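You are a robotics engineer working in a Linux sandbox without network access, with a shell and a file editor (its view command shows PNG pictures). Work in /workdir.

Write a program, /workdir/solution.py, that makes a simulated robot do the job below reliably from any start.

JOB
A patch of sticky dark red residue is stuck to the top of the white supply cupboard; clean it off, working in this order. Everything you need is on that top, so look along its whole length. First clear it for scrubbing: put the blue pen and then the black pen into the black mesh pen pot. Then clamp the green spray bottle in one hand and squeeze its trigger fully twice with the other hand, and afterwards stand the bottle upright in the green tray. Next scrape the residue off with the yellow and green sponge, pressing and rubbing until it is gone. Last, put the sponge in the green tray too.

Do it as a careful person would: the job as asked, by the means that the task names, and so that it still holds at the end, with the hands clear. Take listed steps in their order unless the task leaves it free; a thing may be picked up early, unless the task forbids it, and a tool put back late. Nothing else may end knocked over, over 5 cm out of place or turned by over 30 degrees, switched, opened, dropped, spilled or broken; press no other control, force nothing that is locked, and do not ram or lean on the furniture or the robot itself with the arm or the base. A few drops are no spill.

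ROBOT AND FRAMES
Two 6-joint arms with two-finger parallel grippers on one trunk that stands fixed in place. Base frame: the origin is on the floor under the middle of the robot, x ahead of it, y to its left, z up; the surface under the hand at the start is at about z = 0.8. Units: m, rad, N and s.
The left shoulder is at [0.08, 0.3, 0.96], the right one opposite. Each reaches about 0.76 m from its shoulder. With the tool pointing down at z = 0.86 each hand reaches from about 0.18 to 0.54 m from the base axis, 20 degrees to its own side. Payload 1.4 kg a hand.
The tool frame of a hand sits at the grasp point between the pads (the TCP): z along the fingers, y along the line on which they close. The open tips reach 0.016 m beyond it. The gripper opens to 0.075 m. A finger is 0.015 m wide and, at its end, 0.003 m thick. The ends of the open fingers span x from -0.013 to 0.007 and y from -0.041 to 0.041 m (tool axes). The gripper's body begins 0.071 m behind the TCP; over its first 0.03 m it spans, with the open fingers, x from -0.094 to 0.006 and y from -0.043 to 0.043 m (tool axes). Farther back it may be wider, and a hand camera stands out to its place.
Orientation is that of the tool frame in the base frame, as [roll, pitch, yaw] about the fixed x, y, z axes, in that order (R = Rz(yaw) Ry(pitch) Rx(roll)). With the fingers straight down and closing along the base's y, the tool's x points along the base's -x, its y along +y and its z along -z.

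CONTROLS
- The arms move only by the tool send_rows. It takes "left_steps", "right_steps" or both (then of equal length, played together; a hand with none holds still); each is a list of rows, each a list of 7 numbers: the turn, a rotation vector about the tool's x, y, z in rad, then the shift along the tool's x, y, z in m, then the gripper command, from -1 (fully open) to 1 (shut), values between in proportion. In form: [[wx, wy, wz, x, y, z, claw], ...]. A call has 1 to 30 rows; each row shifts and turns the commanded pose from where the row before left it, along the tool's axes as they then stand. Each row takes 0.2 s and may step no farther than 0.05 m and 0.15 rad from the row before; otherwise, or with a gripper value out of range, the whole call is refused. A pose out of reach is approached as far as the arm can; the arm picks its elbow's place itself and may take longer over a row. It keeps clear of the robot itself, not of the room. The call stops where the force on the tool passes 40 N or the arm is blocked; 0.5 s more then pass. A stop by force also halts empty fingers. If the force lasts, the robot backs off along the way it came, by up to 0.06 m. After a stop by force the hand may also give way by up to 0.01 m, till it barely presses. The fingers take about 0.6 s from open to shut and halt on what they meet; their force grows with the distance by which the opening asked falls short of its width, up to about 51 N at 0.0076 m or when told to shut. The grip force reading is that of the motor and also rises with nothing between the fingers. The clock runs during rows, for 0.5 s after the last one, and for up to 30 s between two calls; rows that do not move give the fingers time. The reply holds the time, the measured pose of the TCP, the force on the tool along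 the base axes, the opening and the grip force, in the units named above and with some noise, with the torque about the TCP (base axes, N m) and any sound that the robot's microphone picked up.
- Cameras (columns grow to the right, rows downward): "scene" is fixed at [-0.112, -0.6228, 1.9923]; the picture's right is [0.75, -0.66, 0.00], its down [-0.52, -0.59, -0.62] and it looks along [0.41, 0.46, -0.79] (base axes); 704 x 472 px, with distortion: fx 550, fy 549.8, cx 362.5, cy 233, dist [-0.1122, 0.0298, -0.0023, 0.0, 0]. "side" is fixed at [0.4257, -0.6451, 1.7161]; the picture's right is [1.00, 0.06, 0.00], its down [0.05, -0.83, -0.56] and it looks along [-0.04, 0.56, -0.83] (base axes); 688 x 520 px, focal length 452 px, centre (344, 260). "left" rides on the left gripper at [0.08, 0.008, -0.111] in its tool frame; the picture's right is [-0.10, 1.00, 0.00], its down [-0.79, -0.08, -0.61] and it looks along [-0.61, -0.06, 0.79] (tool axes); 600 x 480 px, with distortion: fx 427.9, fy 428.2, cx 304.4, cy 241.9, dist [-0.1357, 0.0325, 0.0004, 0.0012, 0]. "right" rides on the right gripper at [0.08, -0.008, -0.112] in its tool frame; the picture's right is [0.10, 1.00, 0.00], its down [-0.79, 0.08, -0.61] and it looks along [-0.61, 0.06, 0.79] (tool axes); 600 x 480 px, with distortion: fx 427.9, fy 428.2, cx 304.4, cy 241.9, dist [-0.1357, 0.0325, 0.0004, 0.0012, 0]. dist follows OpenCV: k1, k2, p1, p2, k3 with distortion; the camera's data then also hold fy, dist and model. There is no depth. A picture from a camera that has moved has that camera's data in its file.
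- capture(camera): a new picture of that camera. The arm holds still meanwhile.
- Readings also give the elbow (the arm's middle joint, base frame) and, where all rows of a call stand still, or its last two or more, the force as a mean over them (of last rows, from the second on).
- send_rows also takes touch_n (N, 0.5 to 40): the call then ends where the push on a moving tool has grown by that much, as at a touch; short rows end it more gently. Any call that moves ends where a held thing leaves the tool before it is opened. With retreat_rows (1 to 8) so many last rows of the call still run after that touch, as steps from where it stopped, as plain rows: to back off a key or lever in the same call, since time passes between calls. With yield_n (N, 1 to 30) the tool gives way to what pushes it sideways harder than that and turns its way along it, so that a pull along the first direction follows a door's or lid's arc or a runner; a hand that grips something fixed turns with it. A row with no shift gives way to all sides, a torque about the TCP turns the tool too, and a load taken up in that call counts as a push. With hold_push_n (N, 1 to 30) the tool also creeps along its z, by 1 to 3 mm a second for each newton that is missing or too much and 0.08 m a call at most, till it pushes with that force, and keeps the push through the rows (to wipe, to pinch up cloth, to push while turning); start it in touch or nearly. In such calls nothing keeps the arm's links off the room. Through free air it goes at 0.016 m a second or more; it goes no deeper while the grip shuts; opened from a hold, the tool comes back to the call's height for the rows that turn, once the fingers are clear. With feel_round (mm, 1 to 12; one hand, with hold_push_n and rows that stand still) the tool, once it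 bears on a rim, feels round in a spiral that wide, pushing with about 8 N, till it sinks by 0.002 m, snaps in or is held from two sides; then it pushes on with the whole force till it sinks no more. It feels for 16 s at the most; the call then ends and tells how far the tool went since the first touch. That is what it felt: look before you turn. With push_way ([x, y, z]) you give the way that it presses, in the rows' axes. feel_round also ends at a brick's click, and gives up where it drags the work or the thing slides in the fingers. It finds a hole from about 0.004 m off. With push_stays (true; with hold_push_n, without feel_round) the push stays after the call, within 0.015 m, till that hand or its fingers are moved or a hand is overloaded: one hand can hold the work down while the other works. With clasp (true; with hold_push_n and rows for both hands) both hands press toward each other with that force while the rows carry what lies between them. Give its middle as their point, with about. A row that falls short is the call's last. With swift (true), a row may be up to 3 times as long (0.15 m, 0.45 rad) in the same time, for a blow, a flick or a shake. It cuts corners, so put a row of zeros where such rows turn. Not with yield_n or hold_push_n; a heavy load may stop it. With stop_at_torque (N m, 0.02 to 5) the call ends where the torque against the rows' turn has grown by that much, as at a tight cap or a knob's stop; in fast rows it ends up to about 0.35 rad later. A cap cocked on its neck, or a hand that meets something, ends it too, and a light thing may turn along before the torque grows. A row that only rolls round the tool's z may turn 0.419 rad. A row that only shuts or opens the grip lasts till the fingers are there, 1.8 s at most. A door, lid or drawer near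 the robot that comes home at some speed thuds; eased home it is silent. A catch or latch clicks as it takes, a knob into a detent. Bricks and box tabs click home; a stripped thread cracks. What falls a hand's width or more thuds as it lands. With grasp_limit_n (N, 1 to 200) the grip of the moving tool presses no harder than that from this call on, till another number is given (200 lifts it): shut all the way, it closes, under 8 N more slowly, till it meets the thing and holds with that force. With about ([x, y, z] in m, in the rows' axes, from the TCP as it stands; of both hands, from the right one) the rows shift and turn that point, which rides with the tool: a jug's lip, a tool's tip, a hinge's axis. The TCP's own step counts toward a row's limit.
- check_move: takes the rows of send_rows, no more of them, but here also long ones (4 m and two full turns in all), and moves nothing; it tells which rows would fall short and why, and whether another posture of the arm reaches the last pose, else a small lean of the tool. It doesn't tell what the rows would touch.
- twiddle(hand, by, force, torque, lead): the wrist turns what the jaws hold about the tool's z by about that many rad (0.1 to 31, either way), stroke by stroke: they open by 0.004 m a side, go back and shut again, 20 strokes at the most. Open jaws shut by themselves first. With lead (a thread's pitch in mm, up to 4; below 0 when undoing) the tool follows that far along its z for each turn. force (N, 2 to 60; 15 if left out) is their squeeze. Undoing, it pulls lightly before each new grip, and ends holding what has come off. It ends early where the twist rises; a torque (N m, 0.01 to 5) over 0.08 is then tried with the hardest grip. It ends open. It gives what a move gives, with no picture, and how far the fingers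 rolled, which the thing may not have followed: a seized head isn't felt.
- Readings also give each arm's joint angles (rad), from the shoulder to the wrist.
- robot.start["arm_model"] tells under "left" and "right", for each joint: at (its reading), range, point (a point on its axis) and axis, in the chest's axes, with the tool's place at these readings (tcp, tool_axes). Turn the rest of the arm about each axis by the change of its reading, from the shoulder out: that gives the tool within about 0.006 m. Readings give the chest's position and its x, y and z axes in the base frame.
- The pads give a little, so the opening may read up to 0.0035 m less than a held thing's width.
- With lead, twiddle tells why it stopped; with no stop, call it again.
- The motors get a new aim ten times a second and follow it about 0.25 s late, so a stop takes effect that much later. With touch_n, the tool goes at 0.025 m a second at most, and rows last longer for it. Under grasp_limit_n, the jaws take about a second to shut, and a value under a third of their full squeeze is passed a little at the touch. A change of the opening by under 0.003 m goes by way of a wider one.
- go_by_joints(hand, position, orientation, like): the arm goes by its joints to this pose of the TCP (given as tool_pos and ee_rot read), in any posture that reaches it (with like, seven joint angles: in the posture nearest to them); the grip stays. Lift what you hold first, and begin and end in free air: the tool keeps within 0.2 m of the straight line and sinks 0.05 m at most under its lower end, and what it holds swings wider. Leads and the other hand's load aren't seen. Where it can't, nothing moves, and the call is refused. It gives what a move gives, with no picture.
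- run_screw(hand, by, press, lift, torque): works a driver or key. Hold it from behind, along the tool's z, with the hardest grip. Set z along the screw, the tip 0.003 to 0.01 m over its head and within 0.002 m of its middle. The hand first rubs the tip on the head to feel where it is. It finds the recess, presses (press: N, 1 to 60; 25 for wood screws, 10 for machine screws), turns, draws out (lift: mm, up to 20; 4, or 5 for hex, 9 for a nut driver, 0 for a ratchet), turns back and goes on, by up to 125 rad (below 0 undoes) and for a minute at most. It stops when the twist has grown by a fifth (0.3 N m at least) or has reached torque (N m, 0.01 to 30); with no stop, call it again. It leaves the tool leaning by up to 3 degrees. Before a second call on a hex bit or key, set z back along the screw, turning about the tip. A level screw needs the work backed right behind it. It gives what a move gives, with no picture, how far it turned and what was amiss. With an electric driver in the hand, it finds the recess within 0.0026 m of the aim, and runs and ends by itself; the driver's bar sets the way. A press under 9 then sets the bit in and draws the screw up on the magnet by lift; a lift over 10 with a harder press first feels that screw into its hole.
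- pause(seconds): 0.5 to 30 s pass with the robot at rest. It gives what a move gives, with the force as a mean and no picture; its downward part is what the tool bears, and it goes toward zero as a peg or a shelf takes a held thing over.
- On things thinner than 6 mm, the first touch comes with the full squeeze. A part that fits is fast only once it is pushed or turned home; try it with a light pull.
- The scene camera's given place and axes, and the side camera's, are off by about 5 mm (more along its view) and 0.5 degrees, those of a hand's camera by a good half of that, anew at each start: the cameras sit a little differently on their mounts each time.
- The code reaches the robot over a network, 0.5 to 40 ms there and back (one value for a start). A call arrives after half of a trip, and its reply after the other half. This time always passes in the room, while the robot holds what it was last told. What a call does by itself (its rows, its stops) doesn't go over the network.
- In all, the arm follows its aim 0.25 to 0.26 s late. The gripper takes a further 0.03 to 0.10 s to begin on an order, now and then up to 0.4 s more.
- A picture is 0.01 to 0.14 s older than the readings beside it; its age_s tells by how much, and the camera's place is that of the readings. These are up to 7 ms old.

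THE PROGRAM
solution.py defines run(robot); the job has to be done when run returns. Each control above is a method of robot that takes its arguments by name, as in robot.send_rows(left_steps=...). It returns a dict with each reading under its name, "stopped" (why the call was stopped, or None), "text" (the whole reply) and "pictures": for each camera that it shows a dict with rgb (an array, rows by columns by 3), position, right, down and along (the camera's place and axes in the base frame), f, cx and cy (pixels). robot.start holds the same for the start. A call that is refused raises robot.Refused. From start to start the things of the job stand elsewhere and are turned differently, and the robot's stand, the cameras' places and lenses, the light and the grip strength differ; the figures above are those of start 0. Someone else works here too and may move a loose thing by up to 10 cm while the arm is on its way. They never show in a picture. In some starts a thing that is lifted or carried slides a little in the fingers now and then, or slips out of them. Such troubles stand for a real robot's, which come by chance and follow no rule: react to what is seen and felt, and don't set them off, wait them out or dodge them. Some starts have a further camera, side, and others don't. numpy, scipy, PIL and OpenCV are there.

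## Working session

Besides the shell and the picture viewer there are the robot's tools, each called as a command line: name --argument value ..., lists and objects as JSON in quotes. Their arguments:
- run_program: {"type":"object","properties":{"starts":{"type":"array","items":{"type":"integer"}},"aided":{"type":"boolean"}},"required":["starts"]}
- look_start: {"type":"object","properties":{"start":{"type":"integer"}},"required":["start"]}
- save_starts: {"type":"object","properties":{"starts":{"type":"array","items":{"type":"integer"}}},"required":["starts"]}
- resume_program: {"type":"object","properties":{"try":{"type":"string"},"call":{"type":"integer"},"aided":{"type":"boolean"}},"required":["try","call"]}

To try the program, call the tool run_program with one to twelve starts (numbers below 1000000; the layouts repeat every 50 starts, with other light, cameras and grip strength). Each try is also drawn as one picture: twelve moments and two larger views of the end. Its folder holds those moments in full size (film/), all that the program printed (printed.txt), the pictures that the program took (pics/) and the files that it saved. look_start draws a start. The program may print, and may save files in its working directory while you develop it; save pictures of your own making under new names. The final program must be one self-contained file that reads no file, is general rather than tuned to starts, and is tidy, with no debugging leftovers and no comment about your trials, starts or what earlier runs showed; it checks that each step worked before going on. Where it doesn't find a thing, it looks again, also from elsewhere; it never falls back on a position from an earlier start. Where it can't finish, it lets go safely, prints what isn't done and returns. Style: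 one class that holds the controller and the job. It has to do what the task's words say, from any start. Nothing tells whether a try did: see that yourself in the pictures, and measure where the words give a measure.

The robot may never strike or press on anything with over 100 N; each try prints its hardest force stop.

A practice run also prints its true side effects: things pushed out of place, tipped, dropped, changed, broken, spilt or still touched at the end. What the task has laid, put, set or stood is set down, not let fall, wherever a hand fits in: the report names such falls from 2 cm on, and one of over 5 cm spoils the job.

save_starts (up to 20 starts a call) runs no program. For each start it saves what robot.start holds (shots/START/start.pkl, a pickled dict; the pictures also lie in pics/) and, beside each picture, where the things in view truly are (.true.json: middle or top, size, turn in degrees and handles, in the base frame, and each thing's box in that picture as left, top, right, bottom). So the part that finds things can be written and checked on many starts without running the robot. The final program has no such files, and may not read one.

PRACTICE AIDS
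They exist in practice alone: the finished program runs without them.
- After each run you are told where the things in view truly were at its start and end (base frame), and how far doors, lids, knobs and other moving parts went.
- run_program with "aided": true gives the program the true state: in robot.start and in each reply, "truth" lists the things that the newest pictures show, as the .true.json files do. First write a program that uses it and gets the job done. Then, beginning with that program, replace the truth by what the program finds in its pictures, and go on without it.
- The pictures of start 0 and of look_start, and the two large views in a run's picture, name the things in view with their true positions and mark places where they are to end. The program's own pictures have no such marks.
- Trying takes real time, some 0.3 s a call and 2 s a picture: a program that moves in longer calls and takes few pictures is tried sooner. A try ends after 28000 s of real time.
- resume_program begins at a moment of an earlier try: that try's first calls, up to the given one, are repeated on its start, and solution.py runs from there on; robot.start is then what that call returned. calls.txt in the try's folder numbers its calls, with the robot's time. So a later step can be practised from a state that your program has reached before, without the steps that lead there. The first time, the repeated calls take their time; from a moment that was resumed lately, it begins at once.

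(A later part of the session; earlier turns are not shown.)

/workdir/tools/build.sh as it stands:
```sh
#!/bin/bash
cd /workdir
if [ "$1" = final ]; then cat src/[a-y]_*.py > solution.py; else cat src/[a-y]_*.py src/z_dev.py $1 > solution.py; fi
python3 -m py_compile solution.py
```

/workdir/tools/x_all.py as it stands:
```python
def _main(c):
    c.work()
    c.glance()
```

```bash
cd /workdir && sed -n 331,630p src/d_job.py
```

```text
        return poses[cost.argmin()], cost.min()

    def bottle_grip(self):
        """The cheapest hand and grip from behind with which the rest can be done with the bottle, and the cost."""
        options = []
        for hand in SIDES:
            for pitch in (0.2, 0.35, 0.5):
                grip = self.head_grips(pitch)
                cost = self.rate_grip(hand, (self.pose('bottle') @ grip)[None], 'bottle')[0] + abs(pitch - 0.5)
                cost += self.rate_carrying(hand, 'bottle', self.raised_bottle()[None], grip)[0]
                if np.isfinite(cost):
                    cost += self.bottle_place(hand, grip)[1]
                    cost += self.squeezing_place(hand, grip)[2] if self.squeezes < 2 else 0
                options.append((hand, grip, cost))
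        note('bottle grips', np.array([o[2] for o in options]))
        return min(options, key=lambda option: option[2])

    def turn_bottle(self):
        """Take the bottle as it can be reached, and stand it down with its nozzle more away from the robot."""
        start, options = self.raised_bottle(), []
        for hand in SIDES:
            for grip in (self.head_grips(pitch, front) for pitch in (0.3, 0.55, 0.8) for front in (False, True)):
                cost = self.rate_grip(hand, (self.pose('bottle') @ grip)[None], 'bottle')[0]
                if np.isfinite(cost):
                    x, y, yaw = self.draw(600, EASY, (-0.08, 0.08), (-np.pi, np.pi))
                    poses = shift(x, y, start[2, 3]) @ turn(2, yaw)
                    cost += (self.rate_carrying(hand, 'bottle', shift(0, 0, TOP + 0.01 - start[2, 3]) @ poses, grip)
                             + self.rate_grip(hand, shift(0, 0, TOP - start[2, 3]) @ poses @ grip, 'bottle')
                             + 3 * np.abs(yaw + 0.7).clip(0.3).clip(None, np.abs(yaw - 0.7).clip(0.3) + 0.1))
                    k, least = self.best_way(hand, grip, start, poses, cost)
                    options.append((hand, grip, poses[k], least))
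        hand, grip, pose, cost = min(options, key=lambda option: option[3], default=(None, None, None, np.inf))
        require(np.isfinite(cost), 'no grip on the bottle')
        note('turn bottle', hand, heading(start), heading(pose), cost)
        self.lift_bottle(hand, grip)
        self.bring('bottle', pose)
        self.stand_bottle(resting(pose, TOP))

    def lift_bottle(self, hand, grip):
        self.reach_for(hand, 'bottle', grip)
        raised = self.raised_bottle()
        self.grip(hand, 0, grasp_limit_n=200)
        self.clasp(hand, 'bottle', (0.02, 0.03))
        self.bear('bottle')
        self.bring('bottle', raised, 0.3)
        self.look(hand)

    def take_bottle(self):
        """Get the bottle into one hand with its nozzle pointing away; that hand and its grip."""
        for _ in range(3):
            if 'bottle' in self.holder:
                return self.holder['bottle'], np.linalg.inv(self.in_hand('bottle'))
            self.find('bottle')
            hand, grip, cost = self.bottle_grip()
            if cost < 4 + 3 * self.failures:
                self.lift_bottle(hand, grip)
            else:
                self.turn_bottle()
        raise RuntimeError('no grip on the bottle')

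    def stand_bottle(self, pose):
        hand, tray = self.holder['bottle'], self.pose('tray')
        self.bring('bottle', shift(0, 0, 0.015) @ pose, 0.3)
        self.look(hand)
        self.glance()
        require(not moved(tray, self.pose('tray')), 'the tray has moved')
        self.set_down('bottle', pose)

    def squeeze(self):
        """Hold the bottle in one hand and pinch its trigger with the other until it has gone all the way twice."""
        if self.squeezes == 2:
            return
        hand, grip = self.take_bottle()
        other = OTHER[hand]
        pose, pinch, cost = self.squeezing_place(hand, grip)
        require(np.isfinite(cost), 'no room to squeeze the trigger')
        self.bring('bottle', pose)
        self.settle(hand, 0.005)
        self.look(hand)
        self.reach_for(other, 'bottle', pinch)
        while self.squeezes < 2:
            width = self.grip(other, 0, grasp_limit_n=200)
            full = 'click' in self.reply['text'] or 0.047 < width < 0.0545
            note('squeeze', width, 'click' in self.reply['text'])
            self.squeezes += full
            self.grip(other, FULL_OPENING)
            require(full, 'the trigger was not squeezed fully')
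        self.back_off(other, 0.07, 0)
        self.park(other)

    def check_tray(self):
        if 'tray' not in self.glance(['tray']):
            self.find('tray')

    def stow_bottle(self):
        hand, grip = self.take_bottle()
        self.look(hand)
        self.check_tray()
        self.park(OTHER[hand])
        spot, cost = self.bottle_place(hand, grip)
        require(np.isfinite(cost), 'the tray is out of reach')
        note('bottle spot', spot[:3, 3], cost)
        tray = self.pose('tray')
        self.bring('bottle', resting(self.pose('bottle'), TOP + 0.075))
        self.bring('bottle', shift(0, 0, 0.072) @ spot)
        self.glance()
        require(not moved(tray, self.pose('tray')), 'the tray has moved')
        self.stand_bottle(spot)
        self.find('bottle')
        require(self.in_tray('bottle'), 'the bottle is not in the tray')

    # ------------------------------------------------------------ the sponge

    def take_sponge(self, *hands):
        """Get the sponge into the first of these hands that can reach it, unless it is held already."""
        if 'sponge' in self.holder:
            return
        self.find('sponge')
        flipped, tilt = self.draw(300, (-1, 1), (0.1, 0.6))
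        grips = (turn(2, np.pi * (flipped < 0)) @ shift(0, 0, 0.009) @ turn(0, np.pi) @ turn(1, -tilt)
                 @ shift(0.003, 0, -0.016))
        costs = {hand: self.rate_grip(hand, self.pose('sponge') @ grips, 'sponge') + 4 * np.abs(tilt - 0.5)
                 for hand in hands}
        hand = next((hand for hand in hands if np.isfinite(costs[hand].min())), None)
        require(hand, 'no grip on the sponge')
        self.reach_for(hand, 'sponge', grips[costs[hand].argmin()])
        self.grip(hand, 0, grasp_limit_n=11)
        self.clasp(hand, 'sponge', (0.02, 0.066))
        self.back_off(hand, 0, 0.04)

    def sponge_poses(self, x, y, z, yaw, tilt=0):
        """Poses of the held sponge with the hand's camera toward the robot when the yaw is zero."""
        return shift(x, y, z) @ turn(2, yaw) @ turn(1, -tilt) @ turn(2, np.pi * (self.in_hand('sponge')[0, 0] > 0))

    def find_residue(self):
        grid = np.mgrid[AREA[0, 0]:self.wall():0.002, AREA[0, 1]:AREA[1, 1]:0.002].T
        fixed = (self.look(camera) for camera in self.cameras)
        for _ in chain(fixed, self.tour()):
            redness = self.redness(grid, 0.002)
            count, labels, stats, _ = cv2.connectedComponentsWithStats((redness > 0.4).astype(np.uint8))
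            if count > 1 and stats[1:, 4].max() > 100:
                return grid[labels == 1 + stats[1:, 4].argmax()].mean(0)
        raise RuntimeError('the residue is not to be found')

    def marks(self, hand):
        """The points round the residue's place at which this hand's camera still sees red."""
        grid = self.residue + np.mgrid[-0.085:0.085:0.001, -0.15:0.15:0.001].T
        wanted = np.linalg.norm((grid - self.residue) / (0.07, 0.09), axis=-1) < 1
        unseen, red = wanted.copy(), np.zeros(wanted.shape, bool)
        for _ in range(4):
            points = grid[unseen][::unseen.sum() // 40 + 1]
            self.inspect(hand, np.c_[points, np.full(len(points), TOP)], 0.3)
            redness = self.redness(grid, 0.001)
            shown = ~np.isnan(redness)
            if shown.any():
                red |= redness > max(0.033, 9 * np.median(np.abs(redness[shown] - np.median(redness[shown]))))
            unseen &= ~shown
            note('marks', red.sum(), float(np.nanmax(redness)) if shown.any() else 0, unseen.sum() / wanted.sum())
            if unseen.sum() < 0.03 * wanted.sum():
                break
        self.park(hand)
        require(unseen.sum() < 0.25 * wanted.sum(), 'the scrubbed place cannot be seen')
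        return grid[red]

    def rub(self, hand, centre, strokes):
        """Press the sponge on the top round a point and rub it from side to side by these amounts."""
        grip, reach = np.linalg.inv(self.in_hand('sponge')), max(strokes)
        x, y, yaw = self.draw(800, (-0.03, 0.01), (-0.01, 0.01), (-0.5, 0.5))
        poses = self.sponge_poses(centre[0] + x, centre[1] + y, TOP, yaw)
        cost = 40 * np.hypot(x, y) + 0.5 * np.abs(yaw)
        cost += sum(self.rate_carrying(hand, 'sponge', poses @ shift(0, side * reach, 0), grip) for side in (-1, 1))
        require(np.isfinite(cost.min()), 'the residue is out of reach')
        pose, point, drag = poses[cost.argmin()], self.in_hand('sponge')[:3, 3], 0.8 * PRESS
        self.carry_to('sponge', shift(0, 0, 0.03) @ pose)
        self.bring('sponge', pose, 0.3)
        self.load[hand] = (0, 0, -PRESS), point
        self.bring('sponge', pose)
        for number, stroke in enumerate(strokes):
            side = (-1) ** number
            goal, way = pose @ shift(0, side * stroke, 0), side * pose[:3, 1]
            self.load[hand] = drag * way - (0, 0, PRESS), point
            self.bring('sponge', goal, 0.5)
            behind = way @ (goal - self.pose('sponge'))[:3, 3]
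            drag = np.clip(drag + 100 * behind, 0, 2 * PRESS)
        self.load[hand] = NO_LOAD
        self.bring('sponge', resting(self.pose('sponge'), TOP))
        self.back_off(hand, 0, 0.035)

    def scrub(self):
        hand = 'right'
        if self.residue is None:
            self.residue = self.find_residue()
        self.take_sponge(hand)
        centre = self.residue
        for rounds in range(8):
            self.rub(hand, centre, [0.008] * 8 + [0.02] * 6 + [0.035] * 6)
            self.carry_to('sponge', self.sponge_poses(self.residue[0] - 0.02, self.residue[1] - 0.19, TOP + 0.04, 0))
            marks = self.marks(OTHER[hand])
            if len(marks) < (4 if rounds + 3 * self.failures < 6 else 60):  # in the end a drop or two may stay
                return
            some = marks[::len(marks) // 200 + 1]
            near = np.linalg.norm((some[:, None] - some) / (0.035, 0.025), axis=-1) < 1
            centre = some[near[near.sum(1).argmax()]].mean(0)
        raise RuntimeError('some residue stays')

    def sponge_place(self):
        """Where in the tray the held sponge should be put, or None if its hand cannot get there."""
        hand, grip = self.holder['sponge'], np.linalg.inv(self.in_hand('sponge'))
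        x, y, yaw, tilt = self.draw(4000, (-0.06, 0.06), (-0.09, 0.09), (-0.8, 1.2), (0, 0.5))
        x, y, _ = carry(self.pose('tray'), np.c_[x, y, 0 * x]).T
        z = TOP + 0.003 + 0.04 * np.sin(tilt) + 0.004 * min(self.failures, 3)
        poses = self.sponge_poses(x, y, z, -SIDES[hand] * yaw, tilt)
        cost = 3 * tilt + self.rate_grip(hand, poses @ grip, 'sponge')
        cost += sum(self.rate_carrying(hand, 'sponge', shift(0, 0, up) @ poses, grip) for up in (0, 0.07))
        note('sponge spot', hand, poses[cost.argmin()][:3, 3], tilt[cost.argmin()], cost.min())
        return poses[cost.argmin()] if np.isfinite(cost.min()) else None

    def stow_sponge(self):
        self.take_sponge('right', 'left')
        self.check_tray()
        spot = self.sponge_place()
        if spot is None and self.holder['sponge'] == 'right':
            self.lay_down('sponge', (0.02, 0.12))
            self.take_sponge('left')
            spot = self.sponge_place()
        require(spot is not None, 'no room for the sponge in the tray')
        tray = self.pose('tray')
        self.park(OTHER[self.holder['sponge']])
        self.carry_to('sponge', shift(0, 0, 0.07) @ spot)
        self.glance()
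        require(not moved(tray, self.pose('tray')), 'the tray has moved')
        self.set_down('sponge', spot)
        self.find('sponge')
        require(self.in_tray('sponge'), 'the sponge is not in the tray')

    # ------------------------------------------------------------ the job

    def get_ready(self):
        """Raise the hands out of the cameras' way and find the things that stand up from the top."""
        for hand in SIDES:
            if self.tool(hand)[2, 3] < TOP + 0.15:
                self.back_off(hand, 0, 0.09)
                self.follow(hand, np.linspace(self.target[hand], [self.target[hand][0], 0, 1.5, 1.2, 0, 0], 30))
            self.park(hand)
        self.glance()
        for name in ('bottle', 'tray', 'pot'):
            if name not in self.places:
                self.find(name)
        for hand in ('right', 'left'):
            self.survey(hand, 0.5, 0.2 * SIDES[hand] - 0.05, 0.18)
        self.back = self.wall()

    def recover(self):
        """After a setback, take the hands and what they hold out of contact."""
        self.reply = self.robot.pause(seconds=0.5)
        self.target = {hand: self.joints(hand) for hand in SIDES}
        self.check_grips()
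        for hand in filter(self.empty, SIDES):
            self.grip(hand, max(self.opening[hand], min(self.reply[hand + '_opening'] + 0.03, FULL_OPENING)))
            if self.gauge(hand)(self.joints(hand)) < 0.02:
                self.back_off(hand, 0.07, 0.01)
        for name, hand in list(self.holder.items()):
            self.bear(name)
            for _ in range(3):
                if self.gauge(hand)(self.joints(hand)) < 0.012:
                    self.back_off(hand, 0, 0.04)

    def attempt(self, *steps):
        """Do these steps; whether that went without a setback."""
        try:
            for step in steps:
                step()
        except (RuntimeError, self.robot.Refused) as trouble:
            print('setback:', trouble)
            note('SETBACK', trouble)
            return False
        return True

    def work(self):
        steps = [('finding the things', self.get_ready),
                 ('the blue pen into the pot', lambda: self.stow_pen('blue pen')),
                 ('the black pen into the pot', lambda: self.stow_pen('black pen')),
                 ('two squeezes of the trigger', self.squeeze),
                 ('the bottle into the tray', self.stow_bottle),
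                 ('scrubbing off the residue', self.scrub),
                 ('the sponge into the tray', self.stow_sponge)]
        while steps and self.failures < TRIES:
            if self.attempt(steps[0][1]):
                steps, self.failures, self.tried = steps[1:], 0, []
            else:
                self.failures += 1
                if not self.attempt(self.recover):
                    self.attempt(self.recover)
        for name in list(self.holder):
            self.attempt(lambda: self.lay_down(name))
        for hand in SIDES:
            self.attempt(lambda: self.park(hand))
        print('not done: ' + '; '.join(title for title, _ in steps) if steps else 'all done')
```

```bash
cd /workdir && tools/build.sh tools/x_all.py && export OMP_NUM_THREADS=1 && (timeout 560 python3 tools/ksim.py 0:4 -r -m > /tmp/k1.txt 2>&1 & timeout 560 python3 tools/ksim.py 5:9 -r -m > /tmp/k2.txt 2>&1; wait); cat /tmp/k1.txt /tmp/k2.txt | cut -c1-220
```

```text
0/0 b(0.37 -0.07 164) all done| moved blue pen, spo 0.07 | pg1.5 pg0.6 bginf tb2.0 bg0.4 bs0.0 ss1.0 | rows 1666 cpu 44 !pot_pen<stow_pen:pot -0.044
1/0 b(0.45 0.08 -66) all done| moved black pen, blu 0.00, bla 0.00, spo 0.30 | pg4.7 sp2.0 pg0.2 pginf sp3.3 pg0.1 bg0.4 bs0.0 ss1.5 | rows 1652 cpu 48 !pot_pen<stow_pen:pot -0.045
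2/0 b(0.44 -0.00 20) all done| moved sponge, spo 0.35 | pg2.2 pg0.8 bg0.4 bs0.0 ss1.5 | rows 1372 cpu 25 !pot_pen<stow_pen:pot -0.045
3/0 b(0.49 -0.03 -153) all done| moved sponge, spo 0.41 | pg0.3 pg0.4 bginf tb1.9 bg0.4 bs0.1 ss3.5 | rows 1585 cpu 28 !pot_pen<stow_pen:pot -0.044
4/0 b(0.40 -0.02 -156) all done| moved pot, spo 0.28 | pg2.8 pg0.4 bginf tb1.9 bg0.3 bs0.0 ss1.7 | rows 1581 cpu 29 !pot_pen<stow_pen:pot -0.045
5/0 b(0.49 -0.03 -146) all done| moved black pen, spo 0.26 | pg0.2 pg0.6 bginf tb1.9 bg0.5 bs0.1 ss1.5 | rows 1639 cpu 35 !pot_pen<stow_pen:pot -0.044
6/0 b(0.49 -0.10 5) all done| moved tray, blu 0.00, spo 0.20 | pginf sp0.3 pg0.1 pg0.8 bg0.4 bs0.0 ss1.5 | rows 1572 cpu 41 !pot_pen<stow_pen:pot -0.043
7/0 b(0.38 -0.10 179) all done| moved bottle, bla 0.00, spo 0.11 | pg0.2 pg4.4 sp0.4 pg0.1 bginf tb2.1 bg0.4 bs0.0 ss1.4 | rows 1717 cpu 36 !pot_pen<stow_pen:pot -0.044
8/0 b(0.42 -0.06 27) all done| moved bottle, spo 0.03 | pg1.0 pg0.6 bg0.3 bs0.0 ss1.0 | rows 1402 cpu 29 !pot_pen<stow_pen:pot -0.039
9/0 b(0.48 0.01 171) all done| moved pot, bla 0.00, spo 0.40 | pg0.2 pginf sp1.1 pg0.2 bginf tb1.8 bg0.4 bs0.0 ss5.1 | rows 1712 cpu 30 !pot_pen<stow_pen:pot -0.044
```

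run_program --starts '[118,100,101,103,104,105,106,107,108,109,110,111]' --aided true

```text
start 118: the program ran to its end; ended at 466 s after 293 calls; force stops 0; side effects: none; picture: runs/037_start118/film.png
truly, at the start (base frame, m): pen middle [0.525, 0.336, 0.805], turned -157.0 degrees; pen pot middle [0.566, 0.228, 0.849], turned 90.0 degrees; pen middle [0.393, 0.116, 0.805], turned 70.0 degrees; small spray bottle middle [0.421, 0.002, 0.912], turned 4.0 degrees; small spray bottle trigger middle [0.39, 0.001, 0.98], turned to -0.0 degrees (shut 0.0, open 20.0); returns tray top [0.62, 0.04, 0.803], turned 0.0 degrees; sponge middle [0.425, -0.287, 0.816]; returns tray middle [0.62, 0.04, 0.825], turned 180.0 degrees; packed tray middle [0.476, 0.6, 0.755], turned -90.0 degrees; whiteboard wiper middle [0.62, -0.3, 0.814], turned -180.0 degrees; right supply cupboard door middle [0.325, -0.199, 0.541], turned to 0.0 degrees (shut 0.0, open 108.0)
truly, at the end (base frame, m): pen middle [0.573, 0.235, 0.863], turned 170.0 degrees; pen pot middle [0.566, 0.228, 0.849], turned 90.0 degrees; pen middle [0.584, 0.214, 0.871], turned 19.0 degrees; small spray bottle middle [0.646, 0.095, 0.915], turned 153.0 degrees; small spray bottle trigger middle [0.673, 0.082, 0.983], turned to -0.0 degrees (shut 0.0, open 20.0); returns tray top [0.62, 0.04, 0.803], turned 0.0 degrees; sponge middle [0.618, 0.001, 0.819]; returns tray middle [0.62, 0.04, 0.825], turned 180.0 degrees
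truly, parts that move: small spray bottle trigger turns from 0 (shut) to 20 (open) degrees: -0 at the start, -0 to 20 on the way, -0 at the end; right supply cupboard door turns from 0 (shut) to 108 (open) degrees: 0 at the start, 0 to 0 on the way, 0 at the end; left supply cupboard door turns from 0 (shut) to 108 (open) degrees: 0 at the start, 0 to 0 on the way, 0 at the end
all done
cpu 57

start 100: the program ran to its end; ended at 556 s after 314 calls; force stops 0; side effects: none; picture: runs/037_start100/film.png
truly, at the start (base frame, m): pen middle [0.406, 0.206, 0.805], turned 28.0 degrees; pen pot middle [0.664, 0.173, 0.849], turned 0.0 degrees; pen middle [0.372, 0.027, 0.805], turned 56.0 degrees; small spray bottle middle [0.448, -0.1, 0.912], turned -180.0 degrees; small spray bottle trigger middle [0.479, -0.1, 0.98], turned to -0.0 degrees (shut 0.0, open 20.0); returns tray top [0.624, -0.085, 0.803], turned 2.0 degrees; sponge middle [0.427, -0.447, 0.816]; returns tray middle [0.624, -0.085, 0.825], turned -178.0 degrees; packed tray middle [0.476, 0.5, 0.755], turned -90.0 degrees; whiteboard wiper middle [0.62, -0.4, 0.814], turned -180.0 degrees; right supply cupboard door middle [0.325, -0.299, 0.541], turned to 0.0 degrees (shut 0.0, open 108.0); left supply cupboard door middle [0.325, 0.099, 0.541], turned to 0.0 degrees (shut 0.0, open 108.0)
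truly, at the end (base frame, m): pen middle [0.685, 0.164, 0.872], turned -12.0 degrees; pen pot middle [0.664, 0.173, 0.849], turned 0.0 degrees; pen middle [0.685, 0.175, 0.871], turned -14.0 degrees; small spray bottle middle [0.607, -0.024, 0.915], turned -159.0 degrees; small spray bottle trigger middle [0.636, -0.013, 0.983], turned to -0.0 degrees (shut 0.0, open 20.0); returns tray top [0.624, -0.085, 0.803], turned 2.0 degrees; sponge middle [0.629, -0.137, 0.819]; returns tray middle [0.624, -0.085, 0.825], turned -178.0 degrees
truly, parts that move: small spray bottle trigger turns from 0 (shut) to 20 (open) degrees: -0 at the start, -0 to 20 on the way, -0 at the end; right supply cupboard door turns from 0 (shut) to 108 (open) degrees: 0 at the start, 0 to 0 on the way, 0 at the end; left supply cupboard door turns from 0 (shut) to 108 (open) degrees: 0 at the start, 0 to 0 on the way, 0 at the end
all done
cpu 69

start 101: the program ran to its end; ended at 466 s after 270 calls; force stops 0; side effects: none; picture: runs/037_start101/film.png
truly, at the start (base frame, m): pen middle [0.505, 0.249, 0.805], turned 124.0 degrees; pen pot middle [0.685, 0.29, 0.849], turned 67.0 degrees; pen middle [0.417, 0.156, 0.805], turned -71.0 degrees; small spray bottle middle [0.413, -0.024, 0.912], turned 176.0 degrees; small spray bottle trigger middle [0.444, -0.026, 0.98], turned to -0.0 degrees (shut 0.0, open 20.0); returns tray top [0.638, 0.034, 0.803], turned 5.0 degrees; sponge middle [0.413, -0.388, 0.816]; returns tray middle [0.638, 0.034, 0.825], turned -175.0 degrees; whiteboard wiper middle [0.62, -0.35, 0.814], turned -180.0 degrees; packed tray middle [0.476, 0.55, 0.755], turned -90.0 degrees; right supply cupboard door middle [0.325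, -0.249, 0.541], turned to 0.0 degrees (shut 0.0, open 108.0); left supply cupboard door middle [0.325, 0.149, 0.541], turned to 0.0 degrees (shut 0.0, open 108.0)
truly, at the end (base frame, m): pen middle [0.691, 0.288, 0.862], turned 129.0 degrees; pen pot middle [0.685, 0.29, 0.849], turned 67.0 degrees; pen middle [0.685, 0.265, 0.871], turned -24.0 degrees; small spray bottle middle [0.646, 0.097, 0.915], turned 160.0 degrees; small spray bottle trigger middle [0.675, 0.086, 0.983], turned to -0.0 degrees (shut 0.0, open 20.0); returns tray top [0.638, 0.034, 0.803], turned 5.0 degrees; sponge middle [0.639, 0.001, 0.819]; returns tray middle [0.638, 0.034, 0.825], turned -175.0 degrees
truly, parts that move: small spray bottle trigger turns from 0 (shut) to 20 (open) degrees: -0 at the start, -0 to 20 on the way, -0 at the end; right supply cupboard door turns from 0 (shut) to 108 (open) degrees: 0 at the start, 0 to 0 on the way, 0 at the end; left supply cupboard door turns from 0 (shut) to 108 (open) degrees: 0 at the start, 0 to 0 on the way, 0 at the end
all done
cpu 56

start 103: the program ran to its end; ended at 654 s after 372 calls; force stops 0; side effects: none; picture: runs/037_start103/film.png
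truly, at the start (base frame, m): pen middle [0.436, 0.287, 0.805], turned 137.0 degrees; pen pot middle [0.59, 0.225, 0.849], turned -102.0 degrees; pen middle [0.403, 0.172, 0.805], turned 14.0 degrees; small spray bottle middle [0.406, 0.04, 0.912], turned -177.0 degrees; small spray bottle trigger middle [0.437, 0.041, 0.98], turned to -0.0 degrees (shut 0.0, open 20.0); returns tray top [0.62, -0.01, 0.803], turned 0.0 degrees; sponge middle [0.498, -0.26, 0.816]; returns tray middle [0.62, -0.01, 0.825], turned 180.0 degrees; whiteboard wiper middle [0.62, -0.35, 0.814], turned -180.0 degrees; packed tray middle [0.476, 0.55, 0.755], turned -90.0 degrees; right supply cupboard door middle [0.325, -0.249, 0.541], turned to 0.0 degrees (shut 0.0, open 108.0); left supply cupboard door middle [0.325, 0.149, 0.541], turned to 0.0 degrees (shut 0.0, open 108.0)
truly, at the end (base frame, m): pen middle [0.609, 0.216, 0.87], turned 1.0 degrees; pen pot middle [0.59, 0.225, 0.849], turned -102.0 degrees; pen middle [0.609, 0.231, 0.87], turned -14.0 degrees; small spray bottle middle [0.614, 0.046, 0.915], turned 154.0 degrees; small spray bottle trigger middle [0.642, 0.032, 0.983], turned to -0.0 degrees (shut 0.0, open 20.0); returns tray top [0.62, -0.01, 0.803], turned 0.0 degrees; sponge middle [0.617, -0.062, 0.819]; returns tray middle [0.62, -0.01, 0.825], turned 180.0 degrees
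truly, parts that move: small spray bottle trigger turns from 0 (shut) to 20 (open) degrees: -0 at the start, -0 to 20 on the way, -0 at the end; right supply cupboard door turns from 0 (shut) to 108 (open) degrees: 0 at the start, 0 to 0 on the way, 0 at the end; left supply cupboard door turns from 0 (shut) to 108 (open) degrees: 0 at the start, 0 to 0 on the way, 0 at the end
setback: the blue pen has moved
all done
cpu 75

start 104: the program ran to its end; ended at 562 s after 317 calls; force stops 0; side effects: none; picture: runs/037_start104/film.png
truly, at the start (base frame, m): pen middle [0.395, 0.209, 0.805], turned 8.0 degrees; pen pot middle [0.706, 0.139, 0.849], turned -90.0 degrees; pen middle [0.433, 0.075, 0.805], turned -60.0 degrees; small spray bottle middle [0.458, -0.075, 0.912], turned -98.0 degrees; small spray bottle trigger middle [0.462, -0.044, 0.98], turned to -0.0 degrees (shut 0.0, open 20.0); returns tray top [0.612, -0.124, 0.803], turned -178.0 degrees; sponge middle [0.417, -0.406, 0.816]; returns tray middle [0.612, -0.124, 0.825], turned 2.0 degrees; whiteboard wiper middle [0.62, -0.4, 0.814], turned -180.0 degrees; packed tray middle [0.476, 0.5, 0.755], turned -90.0 degrees; right supply cupboard door middle [0.325, -0.299, 0.541], turned to 0.0 degrees (shut 0.0, open 108.0); left supply cupboard door middle [0.325, 0.099, 0.541], turned to 0.0 degrees (shut 0.0, open 108.0)
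truly, at the end (base frame, m): pen middle [0.683, 0.139, 0.871], turned -171.0 degrees; pen pot middle [0.706, 0.139, 0.849], turned -90.0 degrees; pen middle [0.703, 0.145, 0.863], turned -8.0 degrees; small spray bottle middle [0.607, -0.056, 0.915], turned -158.0 degrees; small spray bottle trigger middle [0.636, -0.045, 0.983], turned to -0.0 degrees (shut 0.0, open 20.0); returns tray top [0.613, -0.124, 0.803], turned -178.0 degrees; sponge middle [0.617, -0.174, 0.819]; returns tray middle [0.613, -0.124, 0.825], turned 2.0 degrees
truly, parts that move: small spray bottle trigger turns from 0 (shut) to 20 (open) degrees: -0 at the start, -0 to 20 on the way, -0 at the end; right supply cupboard door turns from 0 (shut) to 108 (open) degrees: 0 at the start, 0 to 0 on the way, 0 at the end; left supply cupboard door turns from 0 (shut) to 108 (open) degrees: 0 at the start, 0 to 0 on the way, 0 at the end
setback: the blue pen has turned in the fingers
all done
cpu 69

start 105: the program ran to its end; ended at 504 s after 278 calls; force stops 0; side effects: none; picture: runs/037_start105/film.png
truly, at the start (base frame, m): pen middle [0.321, 0.24, 0.805], turned -108.0 degrees; pen pot middle [0.5, 0.21, 0.849], turned -26.0 degrees; pen middle [0.395, 0.042, 0.805], turned -138.0 degrees; small spray bottle middle [0.398, -0.05, 0.912], turned -180.0 degrees; small spray bottle trigger middle [0.429, -0.05, 0.98], turned to -0.0 degrees (shut 0.0, open 20.0); returns tray top [0.57, -0.01, 0.803], turned 0.0 degrees; sponge middle [0.365, -0.396, 0.816]; returns tray middle [0.57, -0.01, 0.825], turned 180.0 degrees; whiteboard wiper middle [0.57, -0.35, 0.814], turned -180.0 degrees; packed tray middle [0.426, 0.55, 0.755], turned -90.0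 degrees; right supply cupboard door middle [0.275, -0.249, 0.541], turned to 0.0 degrees (shut 0.0, open 108.0); left supply cupboard door middle [0.275, 0.149, 0.541], turned to 0.0 degrees (shut 0.0, open 108.0)
truly, at the end (base frame, m): pen middle [0.502, 0.202, 0.863], turned -36.0 degrees; pen pot middle [0.5, 0.21, 0.849], turned -26.0 degrees; pen middle [0.51, 0.213, 0.862], turned 141.0 degrees; small spray bottle middle [0.566, 0.058, 0.915], turned -150.0 degrees; small spray bottle trigger middle [0.592, 0.073, 0.983], turned to -0.0 degrees (shut 0.0, open 20.0); returns tray top [0.57, -0.01, 0.803], turned 0.0 degrees; sponge middle [0.552, -0.055, 0.819]; returns tray middle [0.57, -0.01, 0.825], turned -180.0 degrees
truly, parts that move: small spray bottle trigger turns from 0 (shut) to 20 (open) degrees: -0 at the start, -0 to 20 on the way, -0 at the end; right supply cupboard door turns from 0 (shut) to 108 (open) degrees: 0 at the start, 0 to 0 on the way, 0 at the end; left supply cupboard door turns from 0 (shut) to 108 (open) degrees: 0 at the start, 0 to 0 on the way, 0 at the end
all done
cpu 68

start 106: the program ran to its end; ended at 469 s after 280 calls; force stops 0; side effects: none; picture: runs/037_start106/film.png
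truly, at the start (base frame, m): pen middle [0.411, 0.221, 0.805], turned 124.0 degrees; pen pot middle [0.655, 0.303, 0.849], turned 162.0 degrees; pen middle [0.414, 0.079, 0.805], turned -160.0 degrees; small spray bottle middle [0.418, -0.03, 0.912], turned 64.0 degrees; small spray bottle trigger middle [0.405, -0.057, 0.98], turned to -0.0 degrees (shut 0.0, open 20.0); returns tray top [0.619, -0.033, 0.803], turned 4.0 degrees; sponge middle [0.422, -0.397, 0.816]; returns tray middle [0.619, -0.033, 0.825], turned -176.0 degrees; whiteboard wiper middle [0.62, -0.35, 0.814], turned -180.0 degrees; packed tray middle [0.476, 0.55, 0.755], turned -90.0 degrees; right supply cupboard door middle [0.325, -0.249, 0.541], turned to 0.0 degrees (shut 0.0, open 108.0); left supply cupboard door middle [0.325, 0.149, 0.541], turned to 0.0 degrees (shut 0.0, open 108.0)
truly, at the end (base frame, m): pen middle [0.657, 0.311, 0.862], turned -156.0 degrees; pen pot middle [0.655, 0.303, 0.849], turned 162.0 degrees; pen middle [0.679, 0.302, 0.871], turned 46.0 degrees; small spray bottle middle [0.608, 0.02, 0.915], turned 152.0 degrees; small spray bottle trigger middle [0.635, 0.005, 0.983], turned to -0.0 degrees (shut 0.0, open 20.0); returns tray top [0.619, -0.033, 0.803], turned 4.0 degrees; sponge middle [0.624, -0.082, 0.819]; returns tray middle [0.619, -0.033, 0.825], turned -176.0 degrees
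truly, parts that move: small spray bottle trigger turns from 0 (shut) to 20 (open) degrees: -0 at the start, -0 to 20 on the way, -0 at the end; right supply cupboard door turns from 0 (shut) to 108 (open) degrees: 0 at the start, 0 to 0 on the way, 0 at the end; left supply cupboard door turns from 0 (shut) to 108 (open) degrees: 0 at the start, 0 to 0 on the way, 0 at the end
all done
cpu 60

start 107: the program ran to its end; ended at 607 s after 361 calls; force stops 0; side effects: none; picture: runs/037_start107/film.png
truly, at the start (base frame, m): pen middle [0.488, 0.267, 0.805], turned 44.0 degrees; pen pot middle [0.662, 0.273, 0.849], turned -172.0 degrees; pen middle [0.422, 0.124, 0.805], turned -19.0 degrees; small spray bottle middle [0.396, -0.031, 0.912], turned 13.0 degrees; small spray bottle trigger middle [0.366, -0.038, 0.98], turned to -0.0 degrees (shut 0.0, open 20.0); returns tray top [0.62, -0.01, 0.803], turned 0.0 degrees; sponge middle [0.421, -0.338, 0.816]; returns tray middle [0.62, -0.01, 0.825], turned 180.0 degrees; whiteboard wiper middle [0.62, -0.35, 0.814], turned -180.0 degrees; packed tray middle [0.476, 0.55, 0.755], turned -90.0 degrees; right supply cupboard door middle [0.325, -0.249, 0.541], turned to 0.0 degrees (shut 0.0, open 108.0); left supply cupboard door middle [0.325, 0.149, 0.541], turned to 0.0 degrees (shut 0.0, open 108.0)
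truly, at the end (base frame, m): pen middle [0.676, 0.283, 0.869], turned 25.0 degrees; pen pot middle [0.662, 0.273, 0.849], turned -172.0 degrees; pen middle [0.67, 0.272, 0.863], turned 21.0 degrees; small spray bottle middle [0.625, 0.052, 0.915], turned 167.0 degrees; small spray bottle trigger middle [0.655, 0.045, 0.983], turned to -0.0 degrees (shut 0.0, open 20.0); returns tray top [0.62, -0.01, 0.803], turned 0.0 degrees; sponge middle [0.619, -0.059, 0.819]; returns tray middle [0.62, -0.01, 0.825], turned 180.0 degrees
truly, parts that move: small spray bottle trigger turns from 0 (shut) to 20 (open) degrees: -0 at the start, -0 to 20 on the way, -0 at the end; right supply cupboard door turns from 0 (shut) to 108 (open) degrees: 0 at the start, 0 to 0 on the way, 0 at the end; left supply cupboard door turns from 0 (shut) to 108 (open) degrees: 0 at the start, 0 to 0 on the way, 0 at the end
all done
cpu 67

start 108: the program ran to its end; ended at 530 s after 311 calls; force stops 0; side effects: none; picture: runs/037_start108/film.png
truly, at the start (base frame, m): pen middle [0.47, 0.303, 0.805], turned -140.0 degrees; pen pot middle [0.668, 0.262, 0.849], turned 2.0 degrees; pen middle [0.405, 0.076, 0.805], turned 174.0 degrees; small spray bottle middle [0.4, -0.028, 0.912], turned -169.0 degrees; small spray bottle trigger middle [0.43, -0.022, 0.98], turned to -0.0 degrees (shut 0.0, open 20.0); returns tray top [0.617, 0.047, 0.803], turned 0.0 degrees; sponge middle [0.495, -0.323, 0.816]; returns tray middle [0.617, 0.047, 0.825], turned -180.0 degrees; packed tray middle [0.476, 0.55, 0.755], turned -90.0 degrees; whiteboard wiper middle [0.62, -0.35, 0.814], turned -180.0 degrees; right supply cupboard door middle [0.325, -0.249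, 0.541], turned to 0.0 degrees (shut 0.0, open 108.0)
truly, at the end (base frame, m): pen middle [0.689, 0.27, 0.871], turned -171.0 degrees; pen pot middle [0.668, 0.262, 0.849], turned 2.0 degrees; pen middle [0.674, 0.262, 0.862], turned 166.0 degrees; small spray bottle middle [0.628, 0.107, 0.915], turned 160.0 degrees; small spray bottle trigger middle [0.656, 0.097, 0.983], turned to -0.0 degrees (shut 0.0, open 20.0); returns tray top [0.618, 0.047, 0.803], turned 0.0 degrees; sponge middle [0.62, 0.009, 0.819]; returns tray middle [0.618, 0.047, 0.825], turned -180.0 degrees
truly, parts that move: small spray bottle trigger turns from 0 (shut) to 20 (open) degrees: -0 at the start, -0 to 20 on the way, -0 at the end; right supply cupboard door turns from 0 (shut) to 108 (open) degrees: 0 at the start, 0 to 0 on the way, 0 at the end; left supply cupboard door turns from 0 (shut) to 108 (open) degrees: 0 at the start, 0 to 0 on the way, 0 at the end
all done
cpu 62

start 109: the program ran to its end; ended at 469 s after 270 calls; force stops 0; side effects: none; picture: runs/037_start109/film.png
truly, at the start (base frame, m): pen middle [0.467, 0.257, 0.805], turned -64.0 degrees; pen pot middle [0.625, 0.283, 0.849], turned 142.0 degrees; pen middle [0.398, 0.102, 0.805], turned -93.0 degrees; small spray bottle middle [0.493, 0.038, 0.912], turned 146.0 degrees; small spray bottle trigger middle [0.518, 0.021, 0.98], turned to -0.0 degrees (shut 0.0, open 20.0); returns tray top [0.67, -0.01, 0.803], turned 0.0 degrees; sponge middle [0.459, -0.398, 0.816]; returns tray middle [0.67, -0.01, 0.825], turned 180.0 degrees; whiteboard wiper middle [0.67, -0.35, 0.814], turned -180.0 degrees; packed tray middle [0.526, 0.55, 0.755], turned -90.0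 degrees; right supply cupboard door middle [0.375, -0.249, 0.541], turned to 0.0 degrees (shut 0.0, open 108.0); left supply cupboard door middle [0.375, 0.149, 0.541], turned to 0.0 degrees (shut 0.0, open 108.0)
truly, at the end (base frame, m): pen middle [0.633, 0.278, 0.862], turned 2.0 degrees; pen pot middle [0.625, 0.283, 0.849], turned 142.0 degrees; pen middle [0.632, 0.293, 0.864], turned 172.0 degrees; small spray bottle middle [0.664, 0.05, 0.915], turned 160.0 degrees; small spray bottle trigger middle [0.692, 0.04, 0.983], turned to -0.0 degrees (shut 0.0, open 20.0); returns tray top [0.67, -0.01, 0.803], turned 0.0 degrees; sponge middle [0.688, -0.048, 0.819]; returns tray middle [0.67, -0.01, 0.825], turned 180.0 degrees
truly, parts that move: small spray bottle trigger turns from 0 (shut) to 20 (open) degrees: -0 at the start, -0 to 20 on the way, -0 at the end; right supply cupboard door turns from 0 (shut) to 108 (open) degrees: 0 at the start, 0 to 0 on the way, 0 at the end; left supply cupboard door turns from 0 (shut) to 108 (open) degrees: 0 at the start, 0 to 0 on the way, 0 at the end
all done
cpu 55

start 110: the program ran to its end; ended at 496 s after 278 calls; force stops 0; side effects: none; picture: runs/037_start110/film.png
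truly, at the start (base frame, m): pen middle [0.374, 0.264, 0.805], turned 53.0 degrees; pen pot middle [0.501, 0.305, 0.849], turned 90.0 degrees; pen middle [0.429, 0.1, 0.805], turned -103.0 degrees; small spray bottle middle [0.314, -0.055, 0.912], turned 93.0 degrees; small spray bottle trigger middle [0.316, -0.086, 0.98], turned to -0.0 degrees (shut 0.0, open 20.0); returns tray top [0.57, -0.01, 0.803], turned 0.0 degrees; sponge middle [0.396, -0.39, 0.816]; returns tray middle [0.57, -0.01, 0.825], turned 180.0 degrees; whiteboard wiper middle [0.57, -0.35, 0.814], turned -180.0 degrees; packed tray middle [0.426, 0.55, 0.755], turned -90.0 degrees; right supply cupboard door middle [0.275, -0.249, 0.541], turned to 0.0 degrees (shut 0.0, open 108.0); left supply cupboard door middle [0.275, 0.149, 0.541], turned to 0.0 degrees (shut 0.0, open 108.0)
truly, at the end (base frame, m): pen middle [0.504, 0.314, 0.862], turned -161.0 degrees; pen pot middle [0.501, 0.305, 0.849], turned 91.0 degrees; pen middle [0.522, 0.302, 0.87], turned 40.0 degrees; small spray bottle middle [0.583, 0.044, 0.915], turned 160.0 degrees; small spray bottle trigger middle [0.612, 0.034, 0.983], turned to -0.0 degrees (shut 0.0, open 20.0); returns tray top [0.57, -0.01, 0.803], turned 0.0 degrees; sponge middle [0.57, -0.051, 0.819]; returns tray middle [0.57, -0.01, 0.825], turned 180.0 degrees
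truly, parts that move: small spray bottle trigger turns from 0 (shut) to 20 (open) degrees: -0 at the start, -0 to 20 on the way, -0 at the end; right supply cupboard door turns from 0 (shut) to 108 (open) degrees: 0 at the start, 0 to 0 on the way, 0 at the end; left supply cupboard door turns from 0 (shut) to 108 (open) degrees: 0 at the start, 0 to 0 on the way, 0 at the end
all done
cpu 64

start 111: the program ran to its end; ended at 573 s after 323 calls; force stops 0; side effects: none; picture: runs/037_start111/film.png
truly, at the start (base frame, m): pen middle [0.451, 0.166, 0.805], turned -39.0 degrees; pen pot middle [0.588, 0.136, 0.849], turned -19.0 degrees; pen middle [0.352, 0.05, 0.805], turned -141.0 degrees; small spray bottle middle [0.355, -0.089, 0.912], turned 154.0 degrees; small spray bottle trigger middle [0.382, -0.102, 0.98], turned to -0.0 degrees (shut 0.0, open 20.0); sponge middle [0.396, -0.392, 0.816]; returns tray middle [0.581, -0.08, 0.825], turned -8.0 degrees; whiteboard wiper middle [0.57, -0.4, 0.814], turned -180.0 degrees; packed tray middle [0.426, 0.5, 0.755], turned -90.0 degrees; right supply cupboard door middle [0.275, -0.299, 0.541], turned to 0.0 degrees (shut 0.0, open 108.0); left supply cupboard door middle [0.275, 0.099, 0.541], turned to 0.0 degrees (shut 0.0, open 108.0)
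truly, at the end (base frame, m): pen middle [0.593, 0.13, 0.863], turned -15.0 degrees; pen pot middle [0.588, 0.136, 0.849], turned -19.0 degrees; pen middle [0.599, 0.147, 0.864], turned 152.0 degrees; small spray bottle middle [0.576, -0.025, 0.915], turned 156.0 degrees; small spray bottle trigger middle [0.604, -0.038, 0.983], turned to -0.0 degrees (shut 0.0, open 20.0); returns tray top [0.582, -0.08, 0.803], turned 172.0 degrees; sponge middle [0.601, -0.121, 0.819]; returns tray middle [0.582, -0.08, 0.825], turned -8.0 degrees
truly, parts that move: small spray bottle trigger turns from 0 (shut) to 20 (open) degrees: -0 at the start, -0 to 20 on the way, -0 at the end; right supply cupboard door turns from 0 (shut) to 108 (open) degrees: 0 at the start, 0 to 0 on the way, 0 at the end; left supply cupboard door turns from 0 (shut) to 108 (open) degrees: 0 at the start, 0 to 0 on the way, 0 at the end
all done
cpu 72
```

```bash
cd /workdir && cat /tmp/t46.py; for s in 118 100 101 103 104 105 106 107 108 109 110 111; do echo "== $s: $(grep -E 'marks|squeeze|SETBACK|shift pen|not seen' runs/037_start$s/notes.txt | cut -d: -f2 | tr '\n' ';' | cut -c1-420)"; done; ls runs/037_start118 runs/037_start118/film
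```

```text
import sys;sys.path.insert(0,'/workdir/tools')
from show import *
ims=[]
for d in sys.argv[1:]:
    L=openlog(d);res=L[-1][3]['snap']['residue']
    idx=[i for i,(n,kw,rep,note) in enumerate(L) if n=='capture' and 'marks' in note['fn']]
    im=rectified(L,idx[-1],res-(0,.05),.16,.0008);cv2.putText(im,d,(60,20),0,.6,(0,255,0),2)
    cv2.ellipse(im,(200-62,200),(112,87),0,0,360,(255,200,0),1);ims.append(im)
cv2.imwrite('view/a.png',mont(ims,4,1))
== 118:  squeeze 0.0523 True; squeeze 0.0526 True; marks 248 0.3555 0.02868; marks 0 0.02035 0.01876;
== 100:  squeeze 0.0522 True; squeeze 0.0525 True; marks 230 0.2384 0; marks 87 0.1691 0; marks 24 0.1264 0; marks 0 0.01673 0;
== 101:  squeeze 0.0524 True; squeeze 0.0527 True; marks 137 0.1524 0.02564; marks 42 0.08644 0.06004; marks 51 0.07317 0; marks 0 0.01771 0;
== 103:  shift pen left [0.476 0.218] 1.813; SETBACK the blue pen has moved; shift pen left [0.475 0.205] 1.951; squeeze 0.0528 True; squeeze 0.0523 True; marks 135 0.2161 0.03252; marks 157 0.2061 0; marks 65 0.1226 0.006778; marks 47 0.139 0; marks 17 0.04927 0; marks 0 0.01343 0.004805;
== 104:  SETBACK the blue pen has turned in the fingers; shift pen left [0.417 0.18 ] 0.393; squeeze 0.0525 True; squeeze 0.0526 True; marks 204 0.1941 0.001821; marks 27 0.1492 5.058e-05; marks 0 0.01843 0.007284;
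== 105:  squeeze 0.0528 True; squeeze 0.0528 True; marks 194 0.2771 0.03566; marks 319 0.2072 0; marks 32 0.1717 0.01138; marks 0 0.01454 0;
== 106:  squeeze 0.0523 True; squeeze 0.0525 True; marks 153 0.2163 0; marks 0 0.0153 0;
== 107:  squeeze 0.0523 True; squeeze 0.0523 True; marks 269 0.2208 0.06737; marks 367 0.1944 0; marks 163 0.1709 0.02944; marks 34 0.06916 0; marks 0 0.01509 0.007587;
== 108:  squeeze 0.0524 True; squeeze 0.0521 True; marks 473 0.2228 0.03015; marks 684 0.1326 0; marks 116 0.1592 0; marks 45 0.09753 0; marks 0 0.01365 0.05154; marks 0 0.01121 0;
== 109:  squeeze 0.0525 True; squeeze 0.0523 True; marks 232 0.2453 0.03222; marks 272 0.1446 0; marks 22 0.1255 0.0004552; marks 0 0.01483 0.009357;
== 110:  squeeze 0.0522 True; squeeze 0.0525 True; marks 193 0.1828 0; marks 26 0.1437 0.01735; marks 0 0.01415 0.02241;
== 111:  shift pen left [0.451 0.186] 0.1751; squeeze 0.0524 True; squeeze 0.0524 True; marks 190 0.367 0.004451; marks 56 0.1635 0.002731; marks 77 0.2376 0.003996; marks 0 0.02208 0.002023;
runs/037_start118:
calls.txt
film
film.png
log.pkl
notes.txt
pics
printed.txt
solution.py

runs/037_start118/film:
00_0s.png
01_22s.png
02_67s.png
03_88s.png
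04_117s.png
05_138s.png
06_190s.png
07_243s.png
08_276s.png
09_325s.png
10_438s.png
11_466s.png
```

```bash
cd /workdir && OMP_NUM_THREADS=1 python3 /tmp/t46.py 037:118 037:100 037:101 037:103 037:104 037:105 037:106 037:107 037:108 037:109 037:110 037:111
```

```text
(no output)
```

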